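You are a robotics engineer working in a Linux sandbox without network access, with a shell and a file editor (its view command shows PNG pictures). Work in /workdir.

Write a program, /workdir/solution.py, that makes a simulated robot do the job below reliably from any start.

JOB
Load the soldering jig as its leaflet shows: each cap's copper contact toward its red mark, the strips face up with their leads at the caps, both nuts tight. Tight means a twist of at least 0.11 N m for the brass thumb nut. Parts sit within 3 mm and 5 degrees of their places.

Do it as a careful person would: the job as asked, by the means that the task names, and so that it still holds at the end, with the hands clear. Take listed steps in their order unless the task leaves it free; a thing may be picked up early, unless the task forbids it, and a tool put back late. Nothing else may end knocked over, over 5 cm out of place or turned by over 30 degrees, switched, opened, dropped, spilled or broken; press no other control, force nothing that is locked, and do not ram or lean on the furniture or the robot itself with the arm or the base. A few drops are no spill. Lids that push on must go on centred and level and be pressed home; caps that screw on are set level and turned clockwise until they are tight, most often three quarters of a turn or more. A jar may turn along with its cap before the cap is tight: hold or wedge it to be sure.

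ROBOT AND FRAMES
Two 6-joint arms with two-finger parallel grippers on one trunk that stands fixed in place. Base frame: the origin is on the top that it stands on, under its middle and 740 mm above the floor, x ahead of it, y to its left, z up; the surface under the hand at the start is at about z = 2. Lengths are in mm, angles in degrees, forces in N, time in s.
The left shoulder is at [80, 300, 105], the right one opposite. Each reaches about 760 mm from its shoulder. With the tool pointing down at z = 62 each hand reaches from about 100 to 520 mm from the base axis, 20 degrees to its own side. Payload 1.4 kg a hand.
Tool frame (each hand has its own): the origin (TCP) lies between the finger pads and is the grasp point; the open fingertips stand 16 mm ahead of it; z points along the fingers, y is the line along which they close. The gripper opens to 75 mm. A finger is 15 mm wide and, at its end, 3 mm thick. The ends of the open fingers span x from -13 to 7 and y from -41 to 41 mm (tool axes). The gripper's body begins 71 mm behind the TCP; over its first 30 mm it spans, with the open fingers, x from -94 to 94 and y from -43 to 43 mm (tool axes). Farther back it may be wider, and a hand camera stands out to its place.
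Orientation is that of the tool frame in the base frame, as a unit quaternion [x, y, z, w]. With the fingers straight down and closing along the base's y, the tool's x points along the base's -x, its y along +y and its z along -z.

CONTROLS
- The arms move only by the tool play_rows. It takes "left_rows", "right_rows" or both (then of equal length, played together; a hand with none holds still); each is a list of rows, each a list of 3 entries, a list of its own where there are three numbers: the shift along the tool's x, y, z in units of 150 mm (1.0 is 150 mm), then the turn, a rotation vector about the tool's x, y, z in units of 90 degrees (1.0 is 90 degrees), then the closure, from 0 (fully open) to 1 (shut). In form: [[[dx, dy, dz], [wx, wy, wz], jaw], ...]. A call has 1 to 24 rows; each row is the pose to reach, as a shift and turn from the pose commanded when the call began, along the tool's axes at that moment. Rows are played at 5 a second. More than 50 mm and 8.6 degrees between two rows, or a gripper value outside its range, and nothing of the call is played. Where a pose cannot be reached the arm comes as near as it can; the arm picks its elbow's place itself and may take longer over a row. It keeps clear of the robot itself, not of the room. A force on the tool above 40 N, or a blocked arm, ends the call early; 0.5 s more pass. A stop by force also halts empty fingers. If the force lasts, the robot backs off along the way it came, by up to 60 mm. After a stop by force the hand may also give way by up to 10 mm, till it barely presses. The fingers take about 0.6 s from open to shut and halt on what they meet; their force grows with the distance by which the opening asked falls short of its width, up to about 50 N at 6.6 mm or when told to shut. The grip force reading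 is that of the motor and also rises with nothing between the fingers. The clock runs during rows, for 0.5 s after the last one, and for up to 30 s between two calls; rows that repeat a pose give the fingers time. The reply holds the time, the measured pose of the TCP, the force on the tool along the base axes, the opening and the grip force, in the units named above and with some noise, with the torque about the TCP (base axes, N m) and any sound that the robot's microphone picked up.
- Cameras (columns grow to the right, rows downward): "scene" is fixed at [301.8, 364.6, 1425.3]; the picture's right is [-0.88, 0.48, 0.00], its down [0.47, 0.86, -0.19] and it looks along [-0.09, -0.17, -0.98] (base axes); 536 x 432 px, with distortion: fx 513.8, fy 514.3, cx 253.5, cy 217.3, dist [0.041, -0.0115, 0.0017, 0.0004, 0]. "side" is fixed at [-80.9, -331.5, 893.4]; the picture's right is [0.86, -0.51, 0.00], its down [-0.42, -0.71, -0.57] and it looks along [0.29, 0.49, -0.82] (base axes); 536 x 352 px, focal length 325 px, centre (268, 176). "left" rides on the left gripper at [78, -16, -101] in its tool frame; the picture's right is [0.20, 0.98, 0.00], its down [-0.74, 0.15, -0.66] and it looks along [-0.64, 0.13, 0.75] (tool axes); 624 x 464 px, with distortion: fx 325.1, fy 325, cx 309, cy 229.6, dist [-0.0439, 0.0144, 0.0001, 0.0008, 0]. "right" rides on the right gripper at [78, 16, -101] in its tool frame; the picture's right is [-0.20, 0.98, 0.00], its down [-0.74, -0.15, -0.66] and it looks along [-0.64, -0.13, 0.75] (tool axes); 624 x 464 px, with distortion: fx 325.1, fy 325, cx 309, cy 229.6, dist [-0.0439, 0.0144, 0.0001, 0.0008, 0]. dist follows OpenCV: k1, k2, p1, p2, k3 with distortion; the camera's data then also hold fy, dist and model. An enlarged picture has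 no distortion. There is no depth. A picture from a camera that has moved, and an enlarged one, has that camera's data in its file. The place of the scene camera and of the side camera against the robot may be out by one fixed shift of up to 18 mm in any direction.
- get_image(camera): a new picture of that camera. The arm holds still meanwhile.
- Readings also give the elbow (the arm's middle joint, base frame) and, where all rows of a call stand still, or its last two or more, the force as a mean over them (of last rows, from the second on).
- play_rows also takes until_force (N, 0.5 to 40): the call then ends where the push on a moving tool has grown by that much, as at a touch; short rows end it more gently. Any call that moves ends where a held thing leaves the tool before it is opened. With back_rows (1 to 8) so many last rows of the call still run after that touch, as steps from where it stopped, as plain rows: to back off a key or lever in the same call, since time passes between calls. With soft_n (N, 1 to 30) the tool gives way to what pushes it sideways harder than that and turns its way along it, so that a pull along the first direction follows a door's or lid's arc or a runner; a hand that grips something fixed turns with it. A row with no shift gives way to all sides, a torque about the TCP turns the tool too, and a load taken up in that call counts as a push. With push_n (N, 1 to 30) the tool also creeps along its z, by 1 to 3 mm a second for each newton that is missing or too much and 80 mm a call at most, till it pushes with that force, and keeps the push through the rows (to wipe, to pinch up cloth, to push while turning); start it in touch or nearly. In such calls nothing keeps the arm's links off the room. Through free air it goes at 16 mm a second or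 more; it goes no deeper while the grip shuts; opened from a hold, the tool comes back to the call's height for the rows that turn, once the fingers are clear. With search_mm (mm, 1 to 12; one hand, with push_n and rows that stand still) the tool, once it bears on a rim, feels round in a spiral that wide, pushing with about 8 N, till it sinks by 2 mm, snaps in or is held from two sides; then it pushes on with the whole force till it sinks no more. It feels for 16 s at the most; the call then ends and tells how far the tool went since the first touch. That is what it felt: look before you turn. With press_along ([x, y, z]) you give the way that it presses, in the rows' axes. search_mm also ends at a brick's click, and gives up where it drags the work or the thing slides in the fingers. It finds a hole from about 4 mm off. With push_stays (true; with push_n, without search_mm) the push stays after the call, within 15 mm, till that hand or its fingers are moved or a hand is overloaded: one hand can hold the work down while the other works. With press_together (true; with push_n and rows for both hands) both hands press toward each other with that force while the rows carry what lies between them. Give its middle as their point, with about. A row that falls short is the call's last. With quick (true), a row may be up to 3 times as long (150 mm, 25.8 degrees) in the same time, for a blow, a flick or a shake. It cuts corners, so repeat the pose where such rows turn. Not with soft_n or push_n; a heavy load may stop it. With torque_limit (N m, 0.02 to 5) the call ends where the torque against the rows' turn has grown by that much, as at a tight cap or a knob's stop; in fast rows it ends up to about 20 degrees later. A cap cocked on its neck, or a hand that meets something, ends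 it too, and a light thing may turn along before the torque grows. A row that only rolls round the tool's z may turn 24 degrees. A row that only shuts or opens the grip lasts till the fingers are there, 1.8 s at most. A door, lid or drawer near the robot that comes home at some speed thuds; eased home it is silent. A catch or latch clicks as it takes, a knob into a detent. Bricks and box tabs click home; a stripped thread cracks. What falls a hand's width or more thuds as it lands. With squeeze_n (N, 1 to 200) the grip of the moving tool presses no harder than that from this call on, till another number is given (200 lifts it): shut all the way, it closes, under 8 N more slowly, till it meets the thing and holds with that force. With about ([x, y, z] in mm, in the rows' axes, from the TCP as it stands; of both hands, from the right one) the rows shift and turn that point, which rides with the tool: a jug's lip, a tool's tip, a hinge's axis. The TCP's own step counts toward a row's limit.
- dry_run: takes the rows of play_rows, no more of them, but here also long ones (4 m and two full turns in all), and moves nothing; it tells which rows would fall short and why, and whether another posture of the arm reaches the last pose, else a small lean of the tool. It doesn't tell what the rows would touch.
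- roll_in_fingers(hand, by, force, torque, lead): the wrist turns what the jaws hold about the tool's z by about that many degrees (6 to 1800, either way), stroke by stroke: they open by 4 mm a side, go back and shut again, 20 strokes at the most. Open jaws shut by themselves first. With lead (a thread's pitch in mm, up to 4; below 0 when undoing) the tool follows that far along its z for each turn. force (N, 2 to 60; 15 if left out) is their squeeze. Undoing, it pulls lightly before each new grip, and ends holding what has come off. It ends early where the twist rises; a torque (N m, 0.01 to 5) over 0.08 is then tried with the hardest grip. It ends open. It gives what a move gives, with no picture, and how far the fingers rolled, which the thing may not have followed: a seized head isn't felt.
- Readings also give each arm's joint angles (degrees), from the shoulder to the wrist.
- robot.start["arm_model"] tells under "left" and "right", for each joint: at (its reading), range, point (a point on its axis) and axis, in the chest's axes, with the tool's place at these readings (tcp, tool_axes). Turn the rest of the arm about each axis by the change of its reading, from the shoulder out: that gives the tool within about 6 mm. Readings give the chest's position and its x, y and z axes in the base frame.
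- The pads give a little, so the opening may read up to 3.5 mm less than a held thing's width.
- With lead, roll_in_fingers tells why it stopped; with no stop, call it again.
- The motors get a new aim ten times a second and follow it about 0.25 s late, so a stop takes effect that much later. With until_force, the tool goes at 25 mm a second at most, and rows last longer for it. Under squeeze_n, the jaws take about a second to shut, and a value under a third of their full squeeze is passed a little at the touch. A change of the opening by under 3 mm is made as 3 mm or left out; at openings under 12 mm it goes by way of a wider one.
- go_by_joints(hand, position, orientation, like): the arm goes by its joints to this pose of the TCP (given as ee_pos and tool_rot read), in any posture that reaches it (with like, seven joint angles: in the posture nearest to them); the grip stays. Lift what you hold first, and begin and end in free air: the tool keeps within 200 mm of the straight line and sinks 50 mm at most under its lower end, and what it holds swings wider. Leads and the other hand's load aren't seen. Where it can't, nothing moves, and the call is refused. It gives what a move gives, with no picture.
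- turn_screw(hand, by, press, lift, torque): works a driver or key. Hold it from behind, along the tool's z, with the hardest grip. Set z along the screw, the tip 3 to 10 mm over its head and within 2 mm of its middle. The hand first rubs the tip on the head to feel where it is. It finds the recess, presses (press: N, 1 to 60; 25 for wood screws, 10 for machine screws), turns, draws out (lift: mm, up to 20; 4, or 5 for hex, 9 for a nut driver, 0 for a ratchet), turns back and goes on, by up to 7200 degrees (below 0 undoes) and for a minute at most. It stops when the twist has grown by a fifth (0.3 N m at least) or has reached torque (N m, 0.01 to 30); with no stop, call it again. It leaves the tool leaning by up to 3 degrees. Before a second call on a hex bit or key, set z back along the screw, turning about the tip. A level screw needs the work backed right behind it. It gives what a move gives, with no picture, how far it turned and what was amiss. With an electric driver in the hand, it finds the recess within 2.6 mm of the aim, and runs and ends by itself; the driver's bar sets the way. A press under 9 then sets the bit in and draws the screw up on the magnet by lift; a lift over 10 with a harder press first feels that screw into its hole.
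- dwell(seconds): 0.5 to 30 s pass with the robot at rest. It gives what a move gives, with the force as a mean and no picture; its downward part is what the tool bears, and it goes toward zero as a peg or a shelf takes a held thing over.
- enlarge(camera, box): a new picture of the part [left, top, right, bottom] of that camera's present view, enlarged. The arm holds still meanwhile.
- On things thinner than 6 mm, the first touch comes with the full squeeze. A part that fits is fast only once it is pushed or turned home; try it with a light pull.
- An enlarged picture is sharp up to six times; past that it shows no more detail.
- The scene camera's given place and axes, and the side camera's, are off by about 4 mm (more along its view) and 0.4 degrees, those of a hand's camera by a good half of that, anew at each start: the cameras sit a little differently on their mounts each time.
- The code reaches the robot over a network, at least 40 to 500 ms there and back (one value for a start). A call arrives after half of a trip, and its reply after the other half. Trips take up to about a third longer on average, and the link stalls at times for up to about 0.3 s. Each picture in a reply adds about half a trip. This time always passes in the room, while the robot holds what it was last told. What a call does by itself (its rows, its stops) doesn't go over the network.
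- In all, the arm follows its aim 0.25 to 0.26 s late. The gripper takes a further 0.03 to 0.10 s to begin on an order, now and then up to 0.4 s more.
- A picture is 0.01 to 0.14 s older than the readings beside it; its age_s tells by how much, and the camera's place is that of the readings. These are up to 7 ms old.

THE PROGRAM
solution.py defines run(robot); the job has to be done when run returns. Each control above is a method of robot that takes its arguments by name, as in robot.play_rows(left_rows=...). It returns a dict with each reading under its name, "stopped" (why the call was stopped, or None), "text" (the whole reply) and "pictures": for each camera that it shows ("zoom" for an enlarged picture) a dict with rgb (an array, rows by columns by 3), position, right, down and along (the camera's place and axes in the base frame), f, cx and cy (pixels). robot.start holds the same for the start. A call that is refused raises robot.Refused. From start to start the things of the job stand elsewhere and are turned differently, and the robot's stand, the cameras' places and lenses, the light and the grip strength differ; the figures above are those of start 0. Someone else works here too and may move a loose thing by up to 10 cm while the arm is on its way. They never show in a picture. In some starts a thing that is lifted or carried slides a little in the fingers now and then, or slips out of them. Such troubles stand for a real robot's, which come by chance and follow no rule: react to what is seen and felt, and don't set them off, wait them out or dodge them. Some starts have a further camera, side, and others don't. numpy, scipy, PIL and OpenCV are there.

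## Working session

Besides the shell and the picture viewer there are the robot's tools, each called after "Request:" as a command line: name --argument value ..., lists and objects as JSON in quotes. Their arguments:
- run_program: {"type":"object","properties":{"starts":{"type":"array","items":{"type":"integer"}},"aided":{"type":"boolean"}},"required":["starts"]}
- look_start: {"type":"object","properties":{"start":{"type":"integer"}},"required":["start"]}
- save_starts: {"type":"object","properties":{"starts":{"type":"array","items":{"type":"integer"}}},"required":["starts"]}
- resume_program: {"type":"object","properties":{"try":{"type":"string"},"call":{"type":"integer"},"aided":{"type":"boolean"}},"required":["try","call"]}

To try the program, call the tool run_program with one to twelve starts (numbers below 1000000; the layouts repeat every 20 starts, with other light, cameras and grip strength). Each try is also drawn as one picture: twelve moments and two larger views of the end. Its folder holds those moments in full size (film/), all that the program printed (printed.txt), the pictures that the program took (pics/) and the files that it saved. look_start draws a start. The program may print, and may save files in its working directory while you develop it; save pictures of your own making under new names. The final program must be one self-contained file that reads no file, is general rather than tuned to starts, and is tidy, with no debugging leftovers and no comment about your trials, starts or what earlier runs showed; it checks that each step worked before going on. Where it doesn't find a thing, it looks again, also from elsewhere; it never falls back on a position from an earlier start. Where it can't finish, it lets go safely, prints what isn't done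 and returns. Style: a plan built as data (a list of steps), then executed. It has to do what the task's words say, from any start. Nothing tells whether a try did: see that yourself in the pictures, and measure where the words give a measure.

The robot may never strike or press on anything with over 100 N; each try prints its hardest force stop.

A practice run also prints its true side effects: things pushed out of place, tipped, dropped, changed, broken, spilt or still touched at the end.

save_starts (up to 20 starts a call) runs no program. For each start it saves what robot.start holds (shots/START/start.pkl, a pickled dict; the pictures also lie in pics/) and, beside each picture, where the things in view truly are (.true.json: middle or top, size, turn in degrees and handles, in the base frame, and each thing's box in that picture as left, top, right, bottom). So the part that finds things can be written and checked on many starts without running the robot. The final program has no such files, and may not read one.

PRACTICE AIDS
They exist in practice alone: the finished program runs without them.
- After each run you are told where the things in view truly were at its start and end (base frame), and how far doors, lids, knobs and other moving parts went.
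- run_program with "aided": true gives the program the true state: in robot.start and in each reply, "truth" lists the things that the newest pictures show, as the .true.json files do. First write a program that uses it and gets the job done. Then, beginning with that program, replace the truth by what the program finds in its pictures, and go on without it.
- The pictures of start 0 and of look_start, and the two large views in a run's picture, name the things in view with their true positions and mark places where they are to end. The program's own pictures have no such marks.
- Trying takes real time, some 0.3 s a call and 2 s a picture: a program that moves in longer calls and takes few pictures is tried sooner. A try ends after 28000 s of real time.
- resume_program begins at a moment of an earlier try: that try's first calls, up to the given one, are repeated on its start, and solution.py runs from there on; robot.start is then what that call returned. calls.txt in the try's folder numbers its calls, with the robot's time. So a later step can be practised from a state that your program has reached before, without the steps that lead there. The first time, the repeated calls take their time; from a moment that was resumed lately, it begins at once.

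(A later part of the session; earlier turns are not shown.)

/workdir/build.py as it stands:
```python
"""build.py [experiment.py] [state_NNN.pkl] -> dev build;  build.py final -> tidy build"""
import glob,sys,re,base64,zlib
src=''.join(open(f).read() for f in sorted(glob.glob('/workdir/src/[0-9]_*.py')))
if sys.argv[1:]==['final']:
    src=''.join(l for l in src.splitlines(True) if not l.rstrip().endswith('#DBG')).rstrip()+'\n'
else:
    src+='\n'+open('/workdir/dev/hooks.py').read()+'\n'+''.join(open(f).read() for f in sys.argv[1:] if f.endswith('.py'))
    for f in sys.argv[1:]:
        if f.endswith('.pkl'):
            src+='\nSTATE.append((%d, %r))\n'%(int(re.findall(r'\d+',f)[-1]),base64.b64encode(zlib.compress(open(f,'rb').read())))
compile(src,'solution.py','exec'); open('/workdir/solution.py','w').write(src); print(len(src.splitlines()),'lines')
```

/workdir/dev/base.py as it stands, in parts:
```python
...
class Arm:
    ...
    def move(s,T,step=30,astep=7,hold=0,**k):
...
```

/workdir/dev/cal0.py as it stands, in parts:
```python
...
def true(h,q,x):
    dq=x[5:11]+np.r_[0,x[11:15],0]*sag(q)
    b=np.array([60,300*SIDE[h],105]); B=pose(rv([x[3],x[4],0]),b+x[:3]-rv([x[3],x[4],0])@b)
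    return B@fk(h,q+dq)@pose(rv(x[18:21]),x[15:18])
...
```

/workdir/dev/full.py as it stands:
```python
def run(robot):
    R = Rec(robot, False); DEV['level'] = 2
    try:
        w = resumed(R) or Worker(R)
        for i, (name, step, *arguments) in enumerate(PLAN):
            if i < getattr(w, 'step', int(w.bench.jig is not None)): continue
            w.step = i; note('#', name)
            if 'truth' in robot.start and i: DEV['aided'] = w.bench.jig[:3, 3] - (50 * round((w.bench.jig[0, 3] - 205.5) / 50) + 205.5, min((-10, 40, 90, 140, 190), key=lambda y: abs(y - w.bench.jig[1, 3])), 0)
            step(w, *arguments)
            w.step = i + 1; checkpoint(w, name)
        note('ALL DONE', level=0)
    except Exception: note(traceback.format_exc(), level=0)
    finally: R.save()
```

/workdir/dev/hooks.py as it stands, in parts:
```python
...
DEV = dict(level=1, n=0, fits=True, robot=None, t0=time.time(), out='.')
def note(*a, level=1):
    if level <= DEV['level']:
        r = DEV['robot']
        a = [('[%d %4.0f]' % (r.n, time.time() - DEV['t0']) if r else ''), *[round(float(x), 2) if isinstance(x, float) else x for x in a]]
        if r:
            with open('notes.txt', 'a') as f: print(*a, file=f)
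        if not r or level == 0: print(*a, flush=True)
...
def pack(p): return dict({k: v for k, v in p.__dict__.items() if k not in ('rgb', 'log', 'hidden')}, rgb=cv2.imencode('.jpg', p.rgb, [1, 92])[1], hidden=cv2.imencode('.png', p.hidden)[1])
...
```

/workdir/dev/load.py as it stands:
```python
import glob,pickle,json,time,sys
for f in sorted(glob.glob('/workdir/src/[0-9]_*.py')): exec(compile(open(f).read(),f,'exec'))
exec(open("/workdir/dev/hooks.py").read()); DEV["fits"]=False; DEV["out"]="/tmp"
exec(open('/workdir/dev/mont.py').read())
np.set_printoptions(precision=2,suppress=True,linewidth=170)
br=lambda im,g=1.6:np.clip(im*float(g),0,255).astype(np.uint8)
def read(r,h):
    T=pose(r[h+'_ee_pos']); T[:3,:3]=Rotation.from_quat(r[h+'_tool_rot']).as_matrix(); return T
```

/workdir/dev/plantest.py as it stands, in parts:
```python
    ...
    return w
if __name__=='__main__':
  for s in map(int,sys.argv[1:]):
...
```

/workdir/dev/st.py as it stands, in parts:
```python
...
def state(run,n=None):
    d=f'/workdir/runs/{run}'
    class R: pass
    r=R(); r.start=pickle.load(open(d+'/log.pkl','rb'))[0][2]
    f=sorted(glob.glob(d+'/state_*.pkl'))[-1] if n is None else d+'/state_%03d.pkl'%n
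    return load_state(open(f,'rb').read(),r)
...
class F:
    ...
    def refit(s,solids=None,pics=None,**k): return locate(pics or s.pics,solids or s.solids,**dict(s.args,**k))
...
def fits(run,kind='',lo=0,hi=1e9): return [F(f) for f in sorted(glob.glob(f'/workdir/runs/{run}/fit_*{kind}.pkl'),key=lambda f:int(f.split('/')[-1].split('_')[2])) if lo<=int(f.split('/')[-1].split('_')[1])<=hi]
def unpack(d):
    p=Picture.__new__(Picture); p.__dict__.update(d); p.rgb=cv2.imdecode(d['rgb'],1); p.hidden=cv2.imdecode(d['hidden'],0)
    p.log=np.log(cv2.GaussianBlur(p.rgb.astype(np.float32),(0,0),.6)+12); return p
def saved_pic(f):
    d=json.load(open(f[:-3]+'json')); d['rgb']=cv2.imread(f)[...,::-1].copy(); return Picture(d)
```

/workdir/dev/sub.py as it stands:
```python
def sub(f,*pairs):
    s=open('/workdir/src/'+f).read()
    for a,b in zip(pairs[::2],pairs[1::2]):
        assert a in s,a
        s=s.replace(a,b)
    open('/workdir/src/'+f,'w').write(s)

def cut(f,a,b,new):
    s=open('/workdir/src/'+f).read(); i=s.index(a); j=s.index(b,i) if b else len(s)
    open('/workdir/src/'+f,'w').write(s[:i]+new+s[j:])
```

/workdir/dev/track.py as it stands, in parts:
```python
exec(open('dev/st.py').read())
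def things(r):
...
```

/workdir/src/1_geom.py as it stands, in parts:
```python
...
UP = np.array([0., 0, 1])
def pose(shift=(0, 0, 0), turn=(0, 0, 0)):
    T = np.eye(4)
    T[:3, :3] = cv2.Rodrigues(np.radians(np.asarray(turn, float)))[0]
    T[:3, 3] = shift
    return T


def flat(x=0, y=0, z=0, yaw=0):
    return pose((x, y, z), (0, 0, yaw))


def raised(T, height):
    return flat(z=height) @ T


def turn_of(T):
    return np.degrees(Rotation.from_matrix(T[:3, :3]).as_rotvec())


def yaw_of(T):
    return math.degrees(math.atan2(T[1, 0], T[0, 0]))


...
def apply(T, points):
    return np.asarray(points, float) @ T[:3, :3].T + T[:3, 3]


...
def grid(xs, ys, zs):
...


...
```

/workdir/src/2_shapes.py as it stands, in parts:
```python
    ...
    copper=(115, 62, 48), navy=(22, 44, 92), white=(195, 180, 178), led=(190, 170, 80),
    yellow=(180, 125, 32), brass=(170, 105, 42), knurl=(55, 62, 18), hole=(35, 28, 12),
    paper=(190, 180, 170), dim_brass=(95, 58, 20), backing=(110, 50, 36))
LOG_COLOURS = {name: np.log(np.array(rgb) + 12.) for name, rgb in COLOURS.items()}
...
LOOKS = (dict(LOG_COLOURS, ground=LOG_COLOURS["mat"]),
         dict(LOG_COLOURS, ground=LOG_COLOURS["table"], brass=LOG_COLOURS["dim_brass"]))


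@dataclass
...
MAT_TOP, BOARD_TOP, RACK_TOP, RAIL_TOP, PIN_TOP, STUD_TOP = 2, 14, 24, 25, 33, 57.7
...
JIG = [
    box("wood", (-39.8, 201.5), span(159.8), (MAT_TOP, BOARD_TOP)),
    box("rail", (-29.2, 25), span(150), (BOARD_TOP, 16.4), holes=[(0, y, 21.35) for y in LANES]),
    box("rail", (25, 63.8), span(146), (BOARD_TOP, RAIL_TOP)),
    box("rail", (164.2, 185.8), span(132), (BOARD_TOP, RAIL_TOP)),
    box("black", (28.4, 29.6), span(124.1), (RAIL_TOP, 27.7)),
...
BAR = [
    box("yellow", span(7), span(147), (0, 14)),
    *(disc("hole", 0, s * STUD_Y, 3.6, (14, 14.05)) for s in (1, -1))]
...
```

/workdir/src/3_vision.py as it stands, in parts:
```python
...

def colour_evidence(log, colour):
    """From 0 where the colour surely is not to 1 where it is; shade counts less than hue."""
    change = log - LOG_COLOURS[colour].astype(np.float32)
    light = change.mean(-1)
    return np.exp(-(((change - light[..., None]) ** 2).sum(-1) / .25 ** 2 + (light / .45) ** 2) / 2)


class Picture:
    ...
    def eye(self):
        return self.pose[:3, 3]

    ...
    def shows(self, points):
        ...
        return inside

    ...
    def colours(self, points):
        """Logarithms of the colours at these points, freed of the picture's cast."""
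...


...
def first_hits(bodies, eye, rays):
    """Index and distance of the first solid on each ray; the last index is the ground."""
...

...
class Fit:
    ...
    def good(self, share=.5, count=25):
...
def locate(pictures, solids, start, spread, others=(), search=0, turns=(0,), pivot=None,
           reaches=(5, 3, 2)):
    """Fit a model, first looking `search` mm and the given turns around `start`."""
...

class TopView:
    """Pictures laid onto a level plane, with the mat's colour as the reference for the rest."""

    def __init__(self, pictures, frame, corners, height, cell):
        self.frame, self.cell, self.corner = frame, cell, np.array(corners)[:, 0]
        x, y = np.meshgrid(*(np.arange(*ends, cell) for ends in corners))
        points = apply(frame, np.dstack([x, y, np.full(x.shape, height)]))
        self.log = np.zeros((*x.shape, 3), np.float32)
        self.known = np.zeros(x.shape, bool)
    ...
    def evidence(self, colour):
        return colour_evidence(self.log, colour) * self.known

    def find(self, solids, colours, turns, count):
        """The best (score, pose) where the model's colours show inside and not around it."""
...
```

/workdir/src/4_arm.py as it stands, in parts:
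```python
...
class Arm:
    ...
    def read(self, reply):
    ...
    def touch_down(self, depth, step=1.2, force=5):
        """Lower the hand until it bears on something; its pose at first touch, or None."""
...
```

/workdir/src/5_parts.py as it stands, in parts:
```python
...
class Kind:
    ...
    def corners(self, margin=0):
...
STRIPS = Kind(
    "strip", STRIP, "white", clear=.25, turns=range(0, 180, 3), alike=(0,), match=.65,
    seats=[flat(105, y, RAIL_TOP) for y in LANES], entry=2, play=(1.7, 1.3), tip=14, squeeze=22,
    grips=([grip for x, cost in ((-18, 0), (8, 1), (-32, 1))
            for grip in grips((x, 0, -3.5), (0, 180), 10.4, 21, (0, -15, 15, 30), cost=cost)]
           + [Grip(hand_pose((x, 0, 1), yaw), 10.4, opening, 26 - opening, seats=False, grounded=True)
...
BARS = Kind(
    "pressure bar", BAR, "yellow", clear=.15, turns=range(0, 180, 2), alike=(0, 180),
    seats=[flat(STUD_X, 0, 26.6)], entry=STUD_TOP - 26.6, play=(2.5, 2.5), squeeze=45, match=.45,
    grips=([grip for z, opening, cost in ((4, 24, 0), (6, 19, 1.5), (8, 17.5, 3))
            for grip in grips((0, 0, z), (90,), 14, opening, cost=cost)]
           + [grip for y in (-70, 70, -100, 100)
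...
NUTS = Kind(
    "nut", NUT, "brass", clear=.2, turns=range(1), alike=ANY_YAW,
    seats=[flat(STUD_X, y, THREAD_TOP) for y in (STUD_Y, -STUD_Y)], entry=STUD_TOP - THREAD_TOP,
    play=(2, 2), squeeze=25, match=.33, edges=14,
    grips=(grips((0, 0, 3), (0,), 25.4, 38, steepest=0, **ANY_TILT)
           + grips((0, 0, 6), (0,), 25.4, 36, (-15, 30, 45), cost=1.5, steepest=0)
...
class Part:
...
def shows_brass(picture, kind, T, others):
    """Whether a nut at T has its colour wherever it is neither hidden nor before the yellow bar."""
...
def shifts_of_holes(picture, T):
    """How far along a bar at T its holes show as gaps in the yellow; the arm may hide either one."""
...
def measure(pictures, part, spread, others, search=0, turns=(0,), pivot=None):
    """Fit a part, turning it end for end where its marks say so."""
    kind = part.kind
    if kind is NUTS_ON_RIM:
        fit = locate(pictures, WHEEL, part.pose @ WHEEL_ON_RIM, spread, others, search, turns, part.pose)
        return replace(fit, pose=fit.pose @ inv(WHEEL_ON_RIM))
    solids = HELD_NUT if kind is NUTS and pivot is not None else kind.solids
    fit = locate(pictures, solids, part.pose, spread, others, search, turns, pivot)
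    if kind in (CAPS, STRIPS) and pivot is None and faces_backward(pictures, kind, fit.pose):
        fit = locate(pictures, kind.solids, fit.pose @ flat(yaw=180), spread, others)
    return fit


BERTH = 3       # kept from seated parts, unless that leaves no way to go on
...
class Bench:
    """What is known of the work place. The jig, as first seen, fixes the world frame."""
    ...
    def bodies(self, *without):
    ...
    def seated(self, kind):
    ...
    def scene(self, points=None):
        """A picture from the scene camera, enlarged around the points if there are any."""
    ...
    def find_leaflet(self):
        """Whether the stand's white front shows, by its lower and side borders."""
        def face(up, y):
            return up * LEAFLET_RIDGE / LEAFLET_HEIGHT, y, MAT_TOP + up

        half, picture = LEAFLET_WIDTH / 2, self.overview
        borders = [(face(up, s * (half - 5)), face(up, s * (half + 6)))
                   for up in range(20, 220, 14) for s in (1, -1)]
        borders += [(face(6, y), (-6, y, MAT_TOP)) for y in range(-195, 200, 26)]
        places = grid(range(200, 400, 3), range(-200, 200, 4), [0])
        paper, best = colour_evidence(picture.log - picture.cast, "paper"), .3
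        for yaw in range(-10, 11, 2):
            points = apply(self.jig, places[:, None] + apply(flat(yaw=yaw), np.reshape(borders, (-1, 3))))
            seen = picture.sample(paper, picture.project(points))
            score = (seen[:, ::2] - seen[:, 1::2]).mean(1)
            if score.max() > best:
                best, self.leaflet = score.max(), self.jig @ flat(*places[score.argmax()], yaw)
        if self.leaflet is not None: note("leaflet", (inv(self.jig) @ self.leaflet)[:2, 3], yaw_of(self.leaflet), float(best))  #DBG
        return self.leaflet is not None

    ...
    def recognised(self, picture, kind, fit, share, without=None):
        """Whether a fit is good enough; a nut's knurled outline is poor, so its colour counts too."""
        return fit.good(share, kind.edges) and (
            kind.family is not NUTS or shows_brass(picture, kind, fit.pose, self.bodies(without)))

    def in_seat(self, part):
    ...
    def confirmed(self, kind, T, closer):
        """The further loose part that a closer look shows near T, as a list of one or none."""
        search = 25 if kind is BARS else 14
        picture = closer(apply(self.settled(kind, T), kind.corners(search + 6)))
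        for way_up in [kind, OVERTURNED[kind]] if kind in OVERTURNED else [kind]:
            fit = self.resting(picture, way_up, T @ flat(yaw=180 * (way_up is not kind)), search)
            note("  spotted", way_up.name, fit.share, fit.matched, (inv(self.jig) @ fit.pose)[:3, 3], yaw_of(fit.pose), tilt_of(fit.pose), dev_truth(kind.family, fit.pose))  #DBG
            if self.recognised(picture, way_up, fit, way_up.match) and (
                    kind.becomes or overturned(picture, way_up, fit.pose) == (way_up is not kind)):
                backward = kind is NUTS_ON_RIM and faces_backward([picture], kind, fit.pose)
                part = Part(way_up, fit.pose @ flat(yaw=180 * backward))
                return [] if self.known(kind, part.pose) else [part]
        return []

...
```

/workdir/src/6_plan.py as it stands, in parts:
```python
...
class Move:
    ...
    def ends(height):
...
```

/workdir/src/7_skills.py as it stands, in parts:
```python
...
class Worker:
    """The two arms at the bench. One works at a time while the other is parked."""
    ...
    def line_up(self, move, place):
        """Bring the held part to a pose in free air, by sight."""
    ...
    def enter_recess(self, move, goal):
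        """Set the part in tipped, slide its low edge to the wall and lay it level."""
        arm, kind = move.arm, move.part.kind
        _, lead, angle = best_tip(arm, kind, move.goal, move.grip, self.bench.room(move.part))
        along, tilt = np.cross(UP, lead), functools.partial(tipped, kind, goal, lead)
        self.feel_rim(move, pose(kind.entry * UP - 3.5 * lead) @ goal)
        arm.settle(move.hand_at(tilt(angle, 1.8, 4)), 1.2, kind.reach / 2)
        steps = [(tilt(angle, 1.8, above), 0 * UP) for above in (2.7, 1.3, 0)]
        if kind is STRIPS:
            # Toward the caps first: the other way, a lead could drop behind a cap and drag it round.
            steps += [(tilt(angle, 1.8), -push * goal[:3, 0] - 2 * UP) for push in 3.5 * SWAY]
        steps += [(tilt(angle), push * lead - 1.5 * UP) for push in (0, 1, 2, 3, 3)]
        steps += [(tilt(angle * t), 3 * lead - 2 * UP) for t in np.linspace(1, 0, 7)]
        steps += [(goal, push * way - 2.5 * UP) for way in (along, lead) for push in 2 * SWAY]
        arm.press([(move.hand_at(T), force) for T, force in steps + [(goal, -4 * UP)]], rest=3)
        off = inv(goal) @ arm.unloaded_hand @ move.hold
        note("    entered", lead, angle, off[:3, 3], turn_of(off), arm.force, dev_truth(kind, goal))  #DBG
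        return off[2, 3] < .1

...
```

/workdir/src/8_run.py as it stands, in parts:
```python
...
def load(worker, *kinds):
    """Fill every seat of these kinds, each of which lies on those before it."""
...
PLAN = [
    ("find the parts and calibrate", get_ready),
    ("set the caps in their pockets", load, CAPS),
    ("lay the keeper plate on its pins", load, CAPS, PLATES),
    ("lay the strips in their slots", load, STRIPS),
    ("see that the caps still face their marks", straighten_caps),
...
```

View /tmp/a.png

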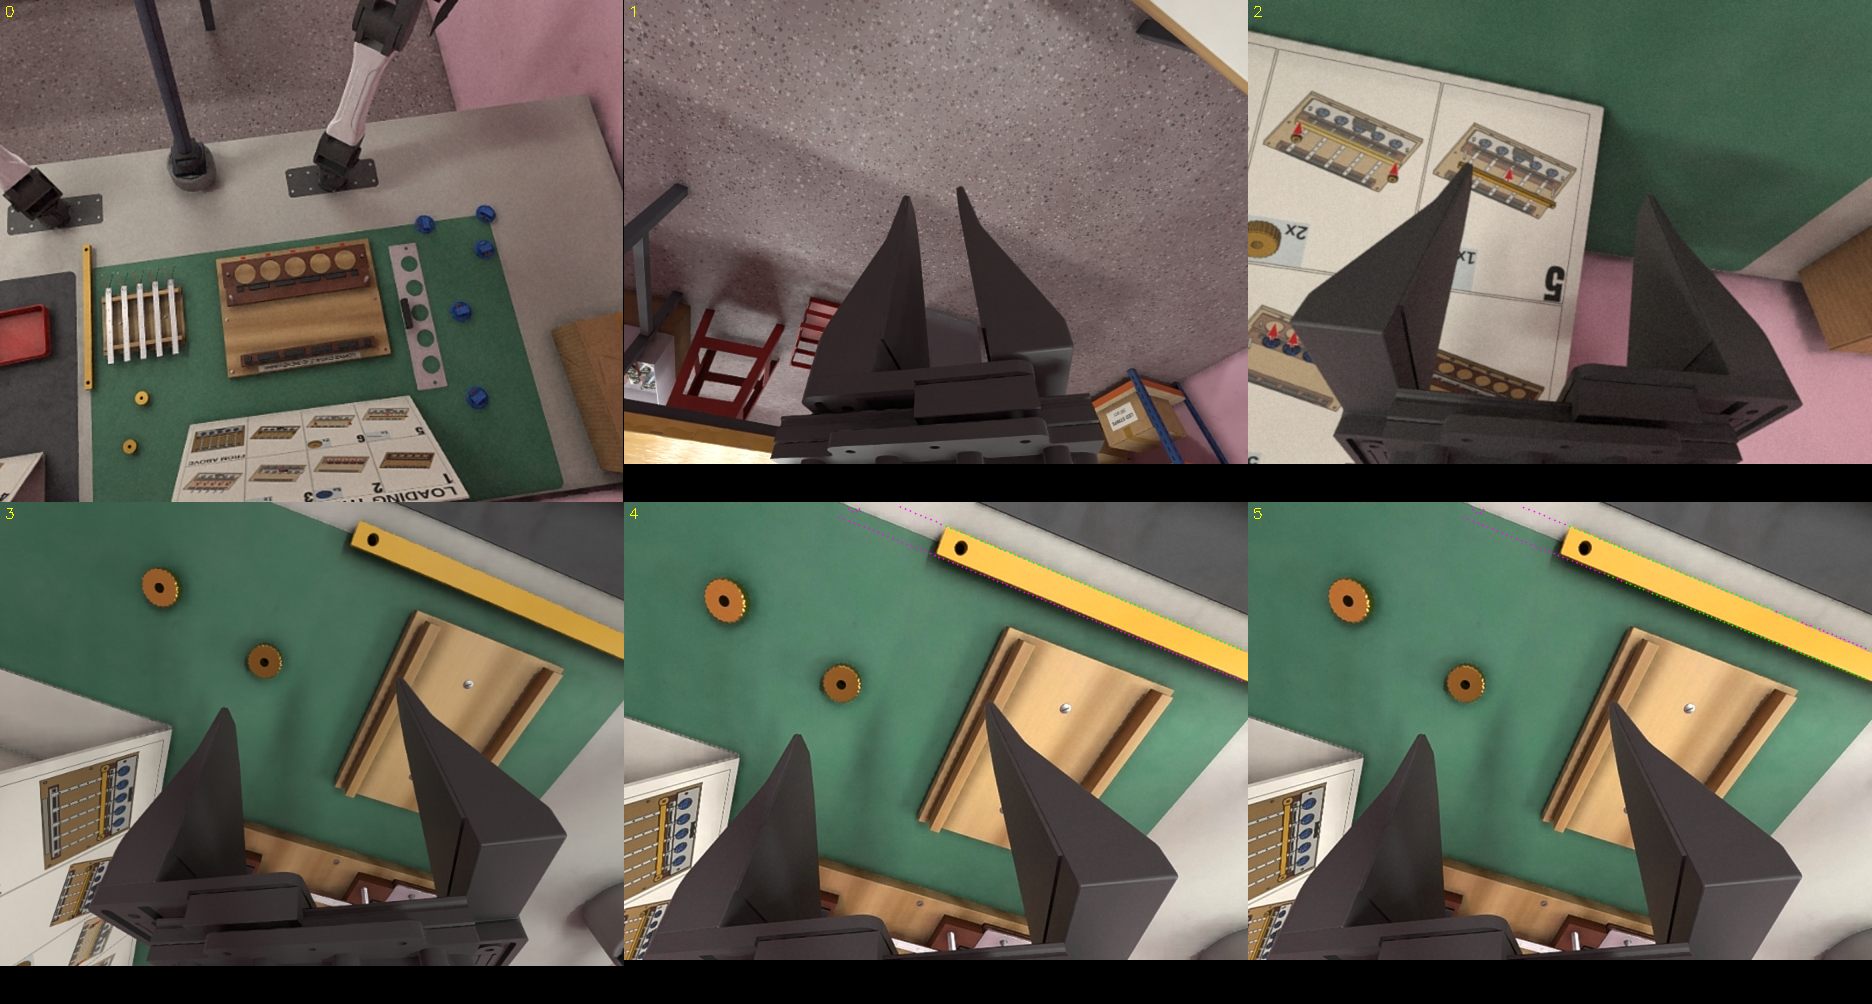

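```bash
cd /workdir && cat > /tmp/w/by.py <<'EOF'
exec(open('dev/st.py').read())
import multiprocessing as mp,re
# true bar poses by layout from shots
def truth(layout):
    t=json.load(open(glob.glob(f'shots/{layout}/pics/*scene.true.json')[0]))
    return t
def tiles_of(d):
    fs=sorted(glob.glob(d+'/pics/*.png'),key=lambda f:int(f.split('/')[-1].split('_')[0]))
    i=max(k for k,f in enumerate(fs[:22]) if 'scene' in f)
    return [saved_pic(f) for f in fs[i+2:i+10]], saved_pic(fs[i]), saved_pic(fs[i+1])
def setup(d):
    tiles,ov,close=tiles_of(d)
    view=TopView([ov],np.eye(4),((50,750),(-500,700)),BOARD_TOP,4); spread=(20,20,20,.4,.4,4)
    g=view.find(JIG,("wood","rail"),range(-45,46,3),1)[0][1]
    f=locate([ov],JIG,g,spread,search=10); f=locate([close],JIG,f.pose,spread)
    jig=flat(*f.pose[:2,3],0,yaw_of(f.pose)); err=jig@inv(f.pose)
    for t in tiles: t.pose=err@t.pose
    return jig,tiles
def one(d):
    jig,tiles=setup(d)
    view=TopView(tiles,jig,Bench.AREA,16,3)
    found=view.find(BAR,('yellow',),BARS.turns,2)
    # raw yellow-ness for the true place
    log=view.log; view.evidence=lambda c:np.clip((log[...,0]-log[...,2]-.8)/.4,0,1)*np.clip((log[...,1]-log[...,2]-.5)/.4,0,1)*view.known
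    s,T=view.find(BAR,('yellow',),BARS.turns,1)[0]
    pts=apply(T,grid([0],range(-110,111,20),[16])); cols=[]
    for p in pts:
        t=next((t for t in tiles if t.shows(p[None])[0]),None)
        if t is not None: cols.append(t.colours(p[None])[0]-LOG_COLOURS['yellow'])
    pickle.dump((jig,[pack(t) for t in tiles]),open('/tmp/w/tiles_'+d.split('/')[-1]+'.pkl','wb'))
    return d[5:],round(found[0][0],2),round(found[1][0],2),round(s,2),(inv(jig)@T)[:2,3],np.median(cols,0),np.std(cols,0).mean()
if __name__=='__main__':
  with mp.Pool(4) as p:
    R=p.map(one,sorted(glob.glob('runs/05[0136]_*')+glob.glob('runs/04[35]_*')))
  for r in sorted(R,key=lambda r:r[1])[:22]: print(*r)
  print(np.percentile([r[5] for r in R],(0,10,50,90,100),axis=0))
EOF
OPENBLAS_NUM_THREADS=1 timeout 570 python3 /tmp/w/by.py
```

```text
050_start94 0.08 0.05 0.21 [  71. -418.] [-0.85 -0.77 -0.46] 0.35872239981050774
056_start122 0.13 0.08 0.2 [  41. -421.] [-0.01  0.11  0.62] 0.021677394545309897
051_start105 0.14 0.08 0.31 [  92. -187.] [-0.05  0.1   0.65] 0.0389911100037677
053_start112 0.14 0.09 0.3 [ 104. -181.] [-0.96 -0.99 -0.83] 0.5647785561641777
045_start78 0.18 0.09 0.22 [ 107. -190.] [-0.1   0.04  0.48] 0.016207891006300722
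056_start125 0.18 0.1 0.23 [ 104. -187.] [-0.09  0.04  0.46] 0.03274619766705838
043_start61 0.19 0.12 0.3 [ 116. -169.] [-0.37 -0.25  0.19] 0.2900547157759282
045_start72 0.19 0.09 0.27 [ 104. -184.] [-0.09  0.04  0.47] 0.058447057415840324
050_start92 0.21 0.13 0.37 [ 104. -181.] [-1.07 -1.15 -1.04] 0.5819275638415302
051_start102 0.21 0.14 0.34 [  47. -421.] [-0.02  0.07  0.46] 0.051642485488445584
053_start114 0.21 0.12 0.35 [  56. -424.] [-0.34 -0.24  0.1 ] 0.31463290242156355
051_start98 0.23 0.14 0.38 [ 110. -187.] [-0.28 -0.18  0.13] 0.5300781915147628
053_start118 0.24 0.12 0.26 [ 107. -190.] [-0.09  0.03  0.42] 0.026177435078931176
050_start95 0.25 0.13 0.33 [ 107. -181.] [-0.08  0.03  0.4 ] 0.03751052577441091
051_start106 0.26 0.12 0.32 [ -19. -181.] [-0.1   0.01  0.39] 0.022788502431759772
050_start91 0.27 0.15 0.47 [ 104. -184.] [-0.04  0.08  0.5 ] 0.05096244699556709
056_start124 0.28 0.15 0.33 [ 107. -175.] [-0.12 -0.01  0.34] 0.026749694853554953
043_start65 0.31 0.14 0.37 [  95. -190.] [-0.09  0.03  0.36] 0.03462510535835333
043_start67 0.32 0.16 0.36 [ 125. -175.] [-0.12 -0.03  0.29] 0.037204366056088234
050_start85 0.33 0.16 0.39 [  95. -190.] [-0.07  0.05  0.38] 0.04270170933544379
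056_start127 0.34 0.18 0.41 [ 134. -175.] [-0.12 -0.01  0.29] 0.05271303080788322
045_start76 0.35 0.17 0.49 [ 119. -205.] [-0.04  0.05  0.31] 0.02902782279920065
[[-1.07 -1.15 -1.04]
 [-0.12 -0.08 -0.02]
 [-0.06  0.01  0.14]
 [-0.01  0.06  0.45]
 [ 0.09  0.14  0.65]]
```

```bash
cd /workdir && cat > /tmp/w/ed.py <<'EOF'
exec(open('/workdir/dev/sub.py').read())
sub('3_vision.py','''def colour_evidence(log, colour):
    """From 0 where the colour surely is not to 1 where it is; shade counts less than hue."""
    change = log - LOG_COLOURS[colour].astype(np.float32)
''','''def likeness(log, colour):
    """From 0 where the colour surely is not to 1 where it is; shade counts less than hue."""
    change = log - colour.astype(np.float32)
''','colour_evidence(self.log, colour)','likeness(self.log, LOG_COLOURS[colour])',
'''class TopView:''','''def slide_along(picture, solids, T, others, reach):
    """How far a long model lies from T along itself, by where its colour ends.

    Its long edges, which rule a fit, tell nothing of that.
    """
    body, (along, across) = solids[0], np.argsort(solids[0].half)[::-1]
    half, ways = body.half[along], np.eye(3)
    steps, shifts = (np.arange(-end, end + .1, .5) for end in (half + reach, reach))
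    lines = np.outer(np.linspace(-.7, .7, 5) * body.half[across], ways[across]) + body.z[1] * UP
    points = apply(T, (np.outer(steps, ways[along])[:, None] + lines).reshape(-1, 3))
    seen = picture.shows(points) & (first_hits(others, picture.eye, points - picture.eye)[1] > .99)
    colours, inside = picture.colours(points), abs(steps.repeat(len(lines))) < half
    if (seen & inside).sum() < 200:
        return np.eye(4)
    votes = seen * (likeness(colours, np.median(colours[seen & inside], 0)) - .3).clip(max=.3)
    scores = (abs(steps - shifts[:, None]) < half) @ votes.reshape(len(steps), -1).mean(1)
    return pose(shifts[np.argmax(scores - .02 * abs(shifts))] * ways[along])


class TopView:''')
sub('5_parts.py','colour_evidence(picture.log - picture.cast, "paper"), .3','likeness(picture.log - picture.cast, LOG_COLOURS["paper"]), .3')
EOF
python3 /tmp/w/ed.py; python3 build.py dev/full.py; cat > /tmp/w/sl.py <<'EOF'
exec(open('dev/st.py').read())
import multiprocessing as mp, sys
KIND=sys.argv[1]
def one(d):
    out=[]
    for f in fits(d[5:],'_'+KIND):
        if f.name!=KIND or f.share<.6: continue
        p=f.pics[0]; typ=('scene' if p.eye[2]>1000 else 'hand')+('_held' if f.args['pivot'] is not None and norm(f.args['pivot']-f.args['start'])>8 and f.args['pivot'][2,2]<0 else '_seated' if f.args['spread'][0]==3 else '')
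        ax=0 if KIND=='STRIP' else 1
        offs=(0,-9,9,-18,18) if KIND=='STRIP' else (0,-20,20,-62,62)
        e=[slide_along(p,f.solids,f.pose@pose(o*np.eye(3)[ax]),f.args['others'],25 if KIND=='STRIP' else 100)[ax,3]+o for o in offs]
        out.append((typ,f.f,f.share,e))
    return out
if __name__=='__main__':
  with mp.Pool(4) as p: R=sum(p.map(one,sorted(glob.glob('runs/05[013]_*'))),[])
  pickle.dump(R,open('/tmp/w/sl_%s.pkl'%KIND,'wb'))
  for typ in sorted({r[0] for r in R}):
    E=np.array([r[3] for r in R if r[0]==typ]); S=np.array([r[2] for r in R if r[0]==typ])
    print(typ,len(E),'share',np.percentile(S,(0,1,5,50)),'bad',(abs(E)>2).mean(0)); print(np.percentile(E,(0,1,10,50,90,99,100),axis=0).T)
EOF
OPENBLAS_NUM_THREADS=1 timeout 570 python3 /tmp/w/sl.py STRIP
```

```text
2444 lines
hand 394 share [0.85 0.86 0.9  0.98] bad [0.08 0.09 0.1  0.09 0.11]
[[0.   0.47 1.   1.   2.   3.03 4.5 ]
 [0.   0.47 1.   1.   2.   3.5  4.5 ]
 [0.   0.47 1.   1.   2.   3.5  4.5 ]
 [0.   0.47 1.   1.   2.   3.5  5.  ]
 [0.   0.47 1.   1.25 2.5  3.5  5.  ]]
hand_held 186 share [0.81 0.87 0.9  0.97] bad [0. 0. 0. 0. 0.]
[[-1.5  -1.5  -0.5  -0.5   0.    0.65  1.5 ]
 [-1.5  -1.5  -0.5  -0.5  -0.25  0.65  1.5 ]
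 [-1.5  -1.5  -0.5  -0.5   0.    0.65  1.5 ]
 [-1.5  -1.5  -0.5  -0.5  -0.5   0.65  1.5 ]
 [-1.5  -1.5  -0.5  -0.5   0.    0.65  1.5 ]]
scene 2090 share [0.9  0.91 0.92 0.94] bad [0. 0. 0. 0. 0.]
[[0.  0.  0.  0.5 0.5 1.  1. ]
 [0.  0.  0.  0.5 0.5 1.  1. ]
 [0.5 0.5 0.5 0.5 0.5 1.  1. ]
 [0.  0.  0.  0.5 0.5 1.  1. ]
 [0.5 0.5 0.5 0.5 0.5 1.  1. ]]
scene_seated 1200 share [0.67 0.92 0.93 1.  ] bad [0. 0. 0. 0. 0.]
[[0.  0.  0.5 0.5 0.5 1.  6. ]
 [0.  0.  0.5 0.5 0.5 1.  6. ]
 [0.  0.  0.5 0.5 0.5 1.  6. ]
 [0.  0.  0.5 0.5 0.5 1.  6. ]
 [0.  0.  0.5 0.5 0.5 1.  6. ]]
```

```bash
cd /workdir && cat > /tmp/w/v.py <<'EOF'
import pickle
R=pickle.load(open('/tmp/w/sl_STRIP.pkl','rb'))
for r in R:
    if r[0]=='scene_seated' and (r[3][0]>1.2 or r[2]<.9): print(r)
EOF
python3 /tmp/w/v.py; OPENBLAS_NUM_THREADS=1 timeout 570 python3 /tmp/w/sl.py BAR
```

```text
('scene_seated', '/workdir/runs/050_start86/fit_490_480_STRIP.pkl', 0.6931818181818182, [np.float64(6.0), np.float64(6.0), np.float64(6.0), np.float64(6.0), np.float64(6.0)])
('scene_seated', '/workdir/runs/050_start86/fit_511_506_STRIP.pkl', 0.6931818181818182, [np.float64(6.0), np.float64(6.0), np.float64(6.0), np.float64(6.0), np.float64(6.0)])
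('scene_seated', '/workdir/runs/050_start86/fit_576_530_STRIP.pkl', 0.6666666666666666, [np.float64(6.0), np.float64(6.0), np.float64(6.0), np.float64(6.0), np.float64(6.0)])
('scene_seated', '/workdir/runs/050_start86/fit_592_546_STRIP.pkl', 0.6666666666666666, [np.float64(6.0), np.float64(6.0), np.float64(6.0), np.float64(6.0), np.float64(6.0)])
('scene_seated', '/workdir/runs/050_start86/fit_689_574_STRIP.pkl', 0.6666666666666666, [np.float64(6.0), np.float64(6.0), np.float64(6.0), np.float64(6.0), np.float64(6.0)])
('scene_seated', '/workdir/runs/051_start100/fit_1044_530_STRIP.pkl', 0.8850574712643678, [np.float64(0.5), np.float64(0.5), np.float64(0.5), np.float64(0.5), np.float64(0.5)])
('scene_seated', '/workdir/runs/051_start100/fit_1046_534_STRIP.pkl', 0.8793103448275862, [np.float64(0.5), np.float64(0.5), np.float64(0.5), np.float64(0.5), np.float64(0.5)])
('scene_seated', '/workdir/runs/051_start96/fit_745_539_STRIP.pkl', 1.0, [np.float64(2.0), np.float64(2.0), np.float64(2.0), np.float64(2.0), np.float64(2.0)])
('scene_seated', '/workdir/runs/051_start96/fit_961_573_STRIP.pkl', 1.0, [np.float64(1.5), np.float64(2.0), np.float64(2.0), np.float64(2.0), np.float64(2.0)])
hand 189 share [0.6  0.62 0.67 0.93] bad [0.13 0.61 0.56 0.68 0.57]
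[[-100.   -100.     -2.5     0.      0.1    10.    100.  ]
 [-120.   -120.    -20.    -18.5     0.      4.22   31.  ]
 [ -17.     -5.56   -1.5    20.     20.     20.12  120.  ]
 [-161.5  -159.62 -152.6   -62.     -0.4     1.5    17.5 ]
 [ -17.     -4.18   -0.6    58.5    62.    150.04  155.5 ]]
hand_held 20 share [0.72 0.74 0.85 0.95] bad [0. 1. 1. 1. 1.]
[[   0.      0.      0.      0.      0.      0.      0.  ]
 [-120.   -120.   -120.    -20.    -20.    -20.    -20.  ]
 [  20.     20.     20.     20.     20.     20.     20.  ]
 [-157.5  -157.41 -156.55 -155.    -62.    -62.    -62.  ]
 [  57.5    57.69   58.95   62.     62.     62.     62.  ]]
scene 543 share [0.6  0.6  0.68 0.99] bad [0.01 0.01 0.01 0.01 0.01]
[[-15.    -0.5   -0.5   -0.5    1.     1.5   14.5 ]
 [-15.    -3.98  -0.5   -0.5    1.     1.5   14.5 ]
 [-15.    -0.5   -0.5    0.     1.5    2.    15.  ]
 [-15.    -3.98  -0.5   -0.5    1.     1.5   14.5 ]
 [-15.    -0.5   -0.5    0.     1.5    2.    15.  ]]
scene_seated 152 share [0.76 0.79 0.83 0.9 ] bad [0.09 0.14 0.16 0.15 0.21]
[[-6.5  -4.25 -1.    0.    1.5   2.25  2.5 ]
 [-9.5  -9.   -2.95  0.    1.5   2.25  2.5 ]
 [-6.5  -4.25 -1.    0.    2.    5.5   6.5 ]
 [-9.5  -9.   -2.95  0.    1.    2.25  2.5 ]
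 [-6.5  -4.25 -0.95  0.    2.5   5.5   6.5 ]]
```

```bash
cd /workdir && cat > /tmp/w/v.py <<'EOF'
import pickle,numpy as np
R=pickle.load(open('/tmp/w/sl_BAR.pkl','rb'))
for r in R:
    if r[0]=='scene' and abs(r[3][0])>2: print(r[1],round(r[2],2),np.array(r[3]))
EOF
python3 /tmp/w/v.py; cat > /tmp/w/ed.py <<'EOF'
exec(open('/workdir/dev/sub.py').read())
cut('3_vision.py','def slide_along','class TopView:','''def slid_to_ends(picture, solids, T, others):
    """The pose T of a long model, slid along itself to where its colour ends.

    Its long edges, which rule a fit, tell nothing of that.
    """
    body, (across, along) = solids[0], np.argsort(solids[0].half)
    half, ways = body.half[along], np.eye(3)
    steps, shifts = (np.arange(-end, end + .1, .5) for end in (round(1.8 * half), round(.8 * half)))
    lines = np.outer(np.linspace(-.7, .7, 5) * body.half[across], ways[across]) + body.z[1] * UP
    points = apply(T, (np.outer(steps, ways[along])[:, None] + lines).reshape(-1, 3))
    seen = picture.shows(points) & (first_hits(others, picture.eye, points - picture.eye)[1] > .99)
    colours, inside = picture.colours(points), abs(steps.repeat(len(lines))) < half
    if (seen & inside).sum() < 200:
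        return T
    votes = seen * (likeness(colours, np.median(colours[seen & inside], 0)) - .3).clip(max=.3)
    scores = (abs(steps - shifts[:, None]) < half) @ votes.reshape(len(steps), -1).mean(1)
    return T @ pose(shifts[np.argmax(scores - .02 * abs(shifts))] * ways[along])


''')
sub('5_parts.py','''    fit = locate(pictures, solids, part.pose, spread, others, search, turns, pivot)
''','''    fit = locate(pictures, solids, part.pose, spread, others, search, turns, pivot)
    slid = slid_to_ends(pictures[0], solids, fit.pose, others) if kind is STRIPS else fit.pose
    if norm((slid - fit.pose)[:3, 3]) > 2.2:
        note("      slid", (inv(fit.pose) @ slid)[:3, 3], fit.share, level=2)  #DBG
        fit = max(fit, locate(pictures, solids, slid, spread, others, pivot=pivot), key=Fit.score)
''','''        return fit.good(share, kind.edges) and (
            kind.family is not NUTS or shows_brass(picture, kind, fit.pose, self.bodies(without)))''',
'''        return (fit.good(share, kind.edges) and picture.shows(apply(fit.pose, kind.corners())).any()
                and (kind.family is not NUTS or shows_brass(picture, kind, fit.pose, self.bodies(without))))''',
'''T @ flat(yaw=180 * (way_up is not kind)), search)
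''','''T @ flat(yaw=180 * (way_up is not kind)), search)
            if kind is BARS:
                fit.pose = slid_to_ends(picture, BAR, fit.pose, self.bodies())
''')
sub('7_skills.py','return off[2, 3] < .1','return off[2, 3] < .1 and off[0, 3] < 2.8')
sub('2_shapes.py','yellow=(180, 125, 32)','yellow=(171, 131, 45)')
EOF
python3 /tmp/w/ed.py; python3 build.py dev/full.py; cat > /tmp/w/by2.py <<'EOF'
exec(open('dev/st.py').read())
import multiprocessing as mp
def one(f):
    jig,tiles=pickle.load(open(f,'rb')); tiles=[unpack(t) for t in tiles]
    view=TopView(tiles,jig,Bench.AREA,16,3); out=[]
    for rgb in ((180,125,32),(171,131,45),(171,133,50)):
        LOG_COLOURS['yellow']=np.log(np.array(rgb)+12.)
        r=view.find(BAR,('yellow',),BARS.turns,2); out+=[r[0][0],r[1][0],*(inv(jig)@r[0][1])[:2,3]]
    return f[13:-4],np.array(out)
with mp.Pool(4) as p: R=p.map(one,sorted(glob.glob('/tmp/w/tiles_*.pkl')))
for r in sorted(R,key=lambda r:r[1][4])[:12]: print(*r)
A=np.array([r[1] for r in R]); print(np.percentile(A[:,[0,1,4,5,8,9]],(0,5,50,95,100),axis=0)); print([r for r in R if abs(r[1][2:4]-r[1][6:8]).max()>7])
EOF
OPENBLAS_NUM_THREADS=1 timeout 570 python3 /tmp/w/by2.py
```

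```text
/workdir/runs/051_start100/fit_593_413_BAR.pkl 0.87 [-15. -15. -15. -15. -15.]
/workdir/runs/051_start100/fit_593_414_BAR.pkl 0.87 [-15. -15. -15. -15. -15.]
/workdir/runs/051_start100/fit_737_455_BAR.pkl 0.87 [-13.  -13.5 -13.  -13.5 -13.5]
/workdir/runs/051_start100/fit_737_456_BAR.pkl 0.86 [-13.  -13.  -13.  -13.5 -13. ]
/workdir/runs/051_start100/fit_883_497_BAR.pkl 0.84 [14.5 14.5 15.  14.5 15. ]
/workdir/runs/051_start100/fit_883_498_BAR.pkl 0.83 [14.5 14.5 14.5 14.5 15. ]
2450 lines
050_start94 [   0.08    0.05   59.   -427.      0.3     0.16   74.   -424.      0.4     0.24   56.   -430.  ]
056_start122 [   0.13    0.07   38.   -421.      0.41    0.21   38.   -421.      0.52    0.25   35.   -424.  ]
053_start112 [   0.13    0.08  104.   -187.      0.44    0.23  107.   -190.      0.55    0.27  107.   -190.  ]
051_start105 [   0.14    0.08   92.   -190.      0.44    0.23   89.   -193.      0.57    0.27   89.   -193.  ]
045_start72 [   0.18    0.09  104.   -187.      0.51    0.27  119.   -190.      0.6     0.3   107.   -190.  ]
056_start125 [   0.17    0.09  104.   -190.      0.51    0.26   89.   -193.      0.62    0.29   89.   -193.  ]
050_start92 [   0.2     0.12  119.   -190.      0.53    0.29  107.   -190.      0.62    0.31  107.   -190.  ]
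051_start102 [   0.21    0.12   38.   -421.      0.53    0.31   35.   -424.      0.64    0.36   35.   -424.  ]
045_start78 [   0.17    0.09  110.   -193.      0.53    0.25  107.   -193.      0.64    0.29  107.   -193.  ]
053_start114 [   0.21    0.11   74.   -424.      0.54    0.29   56.   -430.      0.63    0.32   56.   -430.  ]
043_start61 [   0.17    0.11  119.   -175.      0.54    0.3   119.   -175.      0.65    0.35  119.   -175.  ]
051_start98 [   0.21    0.14  110.   -193.      0.56    0.3   107.   -193.      0.65    0.32  107.   -193.  ]
[[0.08 0.05 0.3  0.16 0.4  0.22]
 [0.14 0.08 0.45 0.24 0.52 0.24]
 [0.49 0.23 0.69 0.32 0.65 0.31]
 [0.7  0.31 0.78 0.36 0.81 0.38]
 [0.75 0.33 0.8  0.38 0.85 0.39]]
[('043_start65', array([   0.29,    0.13,  104.  , -190.  ,    0.69,    0.31,   89.  , -193.  ,    0.76,    0.32,   89.  , -193.  ])), ('043_start66', array([   0.44,    0.19,   -7.  , -184.  ,    0.72,    0.31,  -22.  , -184.  ,    0.73,    0.32,  -22.  , -184.  ])), ('045_start72', array([   0.18,    0.09,  104.  , -187.  ,    0.51,    0.27,  119.  , -190.  ,    0.6 ,    0.3 ,  107.  , -190.  ])), ('050_start86', array([   0.39,    0.17,   -4.  , -184.  ,    0.71,    0.31,  -22.  , -184.  ,    0.74,    0.32,  -22.  , -184.  ])), ('050_start92', array([   0.2 ,    0.12,  119.  , -190.  ,    0.53,    0.29,  107.  , -190.  ,    0.62,    0.31,  107.  , -190.  ])), ('050_start93', array([  0.66,   0.28, 224.  , -37.  ,   0.57,   0.28, 227.  , -52.  ,   0.49,   0.24, 227.  , -52.  ])), ('050_start94', array([   0.08,    0.05,   59.  , -427.  ,    0.3 ,    0.16,   74.  , -424.  ,    0.4 ,    0.24,   56.  , -430.  ])), ('050_start95', array([   0.24,    0.12,  131.  , -181.  ,    0.61,    0.32,  110.  , -184.  ,    0.7 ,    0.35,  110.  , -184.  ])), ('051_start106', array([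   0.24,    0.11,   -4.  , -184.  ,    0.62,    0.27,  -22.  , -184.  ,    0.71,    0.3 ,  -22.  , -184.  ])), ('051_start96', array([   0.59,    0.3 ,   92.  , -205.  ,    0.58,    0.3 ,  107.  , -208.  ,    0.51,    0.28,  107.  , -208.  ])), ('053_start113', array([  0.58,   0.26, 224.  , -37.  ,   0.69,   0.34, 227.  , -55.  ,   0.64,   0.31, 227.  , -55.  ])), ('053_start114', array([   0.21,    0.11,   74.  , -424.  ,    0.54,    0.29,   56.  , -430.  ,    0.63,    0.32,   56.  , -430.  ])), ('056_start125', array([   0.17,    0.09,  104.  , -190.  ,    0.51,    0.26,   89.  , -193.  ,    0.62,    0.29,   89.  , -193.  ])), ('056_start126', array([   0.4 ,    0.19,   -7.  , -184.  ,    0.7 ,    0.31,  -22.  , -184.  ,    0.73,    0.3 ,  -22.  , -184.  ]))]
```

```bash
cd /workdir && sed -i 's/yellow=(171, 131, 45)/yellow=(171, 132, 48)/' src/2_shapes.py && python3 build.py dev/full.py && cat > /tmp/w/v.py <<'EOF'
exec(open('dev/st.py').read())
exec(open('/tmp/w/by.py').read().split('def one')[0].split('\n',1)[1])
DEV['fits']=False; DEV['level']=2
d='runs/056_start122'
w=state('057_start122',524); b=w.bench
part=next(p for p in b.seated(STRIPS) if p.seat==1)
for n in (590,722,888,1093):
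    def scene(points=None):
        p=saved_pic(d+'/pics/%d_zoom.png'%n); p.pose=b.camera_error@p.pose; return p
    b.scene=scene
    print(n,b.in_seat(part))
b.parts.remove(part); n=590
for p in b.confirmed(STRIPS,part.pose@flat(x=5),scene): print((inv(part.pose)@p.pose)[:3,3],turn_of(inv(part.pose)@p.pose))
f=fits('057_start122','BAR',556,556)[1]
print((inv(b.jig)@slid_to_ends(f.pics[0],BAR,f.pose,b.bodies()))[:3,3], shifts_of_holes(f.pics[0],slid_to_ends(f.pics[0],BAR,f.pose,b.bodies())))
# effect of the new yellow on saved bar fits
ds=[]
for run in ('053_start108','053_start109','053_start110','053_start113','051_start99'):
    for f in fits(run,'_BAR'):
        g=f.refit(); ds.append((g.share-f.share,norm((g.pose-f.pose)[:3,3])))
print(np.percentile(ds,(0,5,50,95,100),axis=0))
EOF
OPENBLAS_NUM_THREADS=1 timeout 570 python3 /tmp/w/v.py; grep "checkpoint" runs/057_start122/notes.txt | tail -12
```

```text
2450 lines
       slid [ 6.5 -0.  -0. ] 0.68
   inspected strip 1 [ 6.63 -0.6  -0.  ] -0.27 1.0
590 False
       slid [24.5  0.   0. ] 0.62
   inspected strip 1 [24.38 -0.47  0.01] -0.28 0.66
722 False
       slid [24.5  0.   0. ] 0.62
   inspected strip 1 [24.34 -0.48  0.01] -0.29 0.65
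888 False
       slid [22.5  0.   0. ] 0.93
   inspected strip 1 [ 1.88 -0.61 -0.  ] -0.36 0.93
1093 False
   spotted strip 1.0 172 [112.05  51.16  26.71] -0.41 1.71 
[ 7.05 -0.84  1.71] [ 1.47 -0.88 -0.37]
     holes [np.float64(0.75)]
[  35.55 -427.51    1.06] [np.float64(0.75)]
[[-0.34  0.  ]
 [-0.25  0.03]
 [-0.04  0.12]
 [ 0.3   0.62]
 [ 0.33  2.03]]
[316  516] == checkpoint 316 keeper plate
[339  535] == checkpoint 339 lay the keeper plate on its pins
[382  598] == checkpoint 382 strip
[406  642] == checkpoint 406 strip
[431  686] == checkpoint 431 strip
[476  772] == checkpoint 476 strip
[502  817] == checkpoint 502 strip
[519  832] == checkpoint 519 lay the strips in their slots
[524  835] == checkpoint 524 see that the caps still face their marks
    checkpoint(worker, kind.name)  #DBG
  File "solution.py", line 2378, in checkpoint
    open('state_%03d.pkl' % n, 'wb').write(dump_state(w)); note('== checkpoint', n, tag)
```

```bash
cd /workdir && cat > /tmp/w/v.py <<'EOF'
exec(open('dev/st.py').read())
import multiprocessing as mp
DEV['fits']=False; DEV['level']=2
d='runs/056_start122'
w=state('057_start122',524); b=w.bench
part=next(p for p in b.seated(STRIPS) if p.seat==1)
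b.parts.append(Part(BARS,b.jig@BARS.seats[0],0))
for n in (722,888,1093):
    def scene(points=None):
        p=saved_pic(d+'/pics/%d_zoom.png'%n); p.pose=b.camera_error@p.pose; return p
    b.scene=scene
    print(n,b.in_seat(part))
def one(run):
    ds=[]
    for f in fits(run,'_BAR'):
        r=[]
        for rgb in ((180,125,32),(171,132,48)):
            for l in LOOKS: l['yellow']=np.log(np.array(rgb)+12.)
            r.append(f.refit())
        ds.append((f.pics[0].eye[2]>1000,f.share,r[0].share,r[1].share,norm((r[0].pose-r[1].pose)[:3,3])))
    return ds
with mp.Pool(4) as p: A=np.array(sum(p.map(one,[d[5:] for d in glob.glob('runs/05[013]_*')]),[]))
for sc in (0,1):
    a=A[A[:,0]==sc]; print(sc,len(a)); print(np.percentile(np.c_[a[:,1:],a[:,3]-a[:,2]],(0,1,5,25,50,95,99,100),axis=0))
EOF
OPENBLAS_NUM_THREADS=1 timeout 570 python3 /tmp/w/v.py
```

```text
       slid [7. 0. 0.] 0.66
   inspected strip 1 [ 6.81 -0.39 -0.  ] -0.3 1.0
722 False
       slid [7. 0. 0.] 0.65
   inspected strip 1 [ 6.8  -0.38 -0.  ] -0.3 1.0
888 False
   inspected strip 1 [ 1.88 -0.61 -0.01] -0.37 1.0
1093 False
0 220
[[ 0.33  0.36  0.32  0.01 -0.24]
 [ 0.35  0.43  0.33  0.04 -0.17]
 [ 0.6   0.52  0.57  0.09 -0.13]
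 [ 0.86  0.82  0.79  0.36 -0.04]
 [ 0.93  0.91  0.89  0.88 -0.  ]
 [ 1.    1.    1.    1.77  0.11]
 [ 1.    1.    1.    2.35  0.19]
 [ 1.    1.    1.    3.31  0.2 ]]
1 730
[[ 0.56  0.55  0.44  0.   -0.42]
 [ 0.57  0.57  0.49  0.   -0.41]
 [ 0.6   0.6   0.56  0.02 -0.25]
 [ 0.86  0.83  0.77  0.05 -0.07]
 [ 0.96  0.91  0.92  0.13  0.  ]
 [ 1.    1.    1.    0.71  0.2 ]
 [ 1.    1.    1.    1.3   0.38]
 [ 1.    1.    1.    2.49  0.42]]
```

```bash
cd /workdir && cat > /tmp/w/ed.py <<'EOF'
exec(open('/workdir/dev/sub.py').read())
sub('2_shapes.py','yellow=(171, 132, 48)','yellow=(180, 125, 32)','backing=(110, 50, 36))','backing=(110, 50, 36), sheen=(171, 132, 48))',
'''         dict(LOG_COLOURS, ground=LOG_COLOURS["table"], brass=LOG_COLOURS["dim_brass"]))
''','''         dict(LOG_COLOURS, ground=LOG_COLOURS["table"], brass=LOG_COLOURS["dim_brass"]))
FROM_ABOVE = dict(LOG_COLOURS, yellow=LOG_COLOURS["sheen"])     # the bar's glossy top looks paler
''')
sub('3_vision.py','likeness(self.log, LOG_COLOURS[colour])','likeness(self.log, FROM_ABOVE[colour])')
EOF
python3 /tmp/w/ed.py; cat > dev/x9.py <<'EOF'
# practice: lay one strip too far along, and see whether it is noticed and put right
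_enter = Worker.enter_recess; _n = [0]
def enter(self, move, goal):
    _n[0] += 1
    if _n[0] in OFFS:
        g = goal @ flat(x=OFFS[_n[0]], z=2)
        self.line_up(move, raised(g, 4)); move.arm.touch_down(10)
        return True
    return _enter(self, move, goal)
OFFS = {1: 7, 3: -6, 4: 12}
Worker.enter_recess = enter
del PLAN[6:]
EOF
python3 build.py dev/full.py dev/x9.py runs/057_start122/state_382.pkl
```

```text
2465 lines
```

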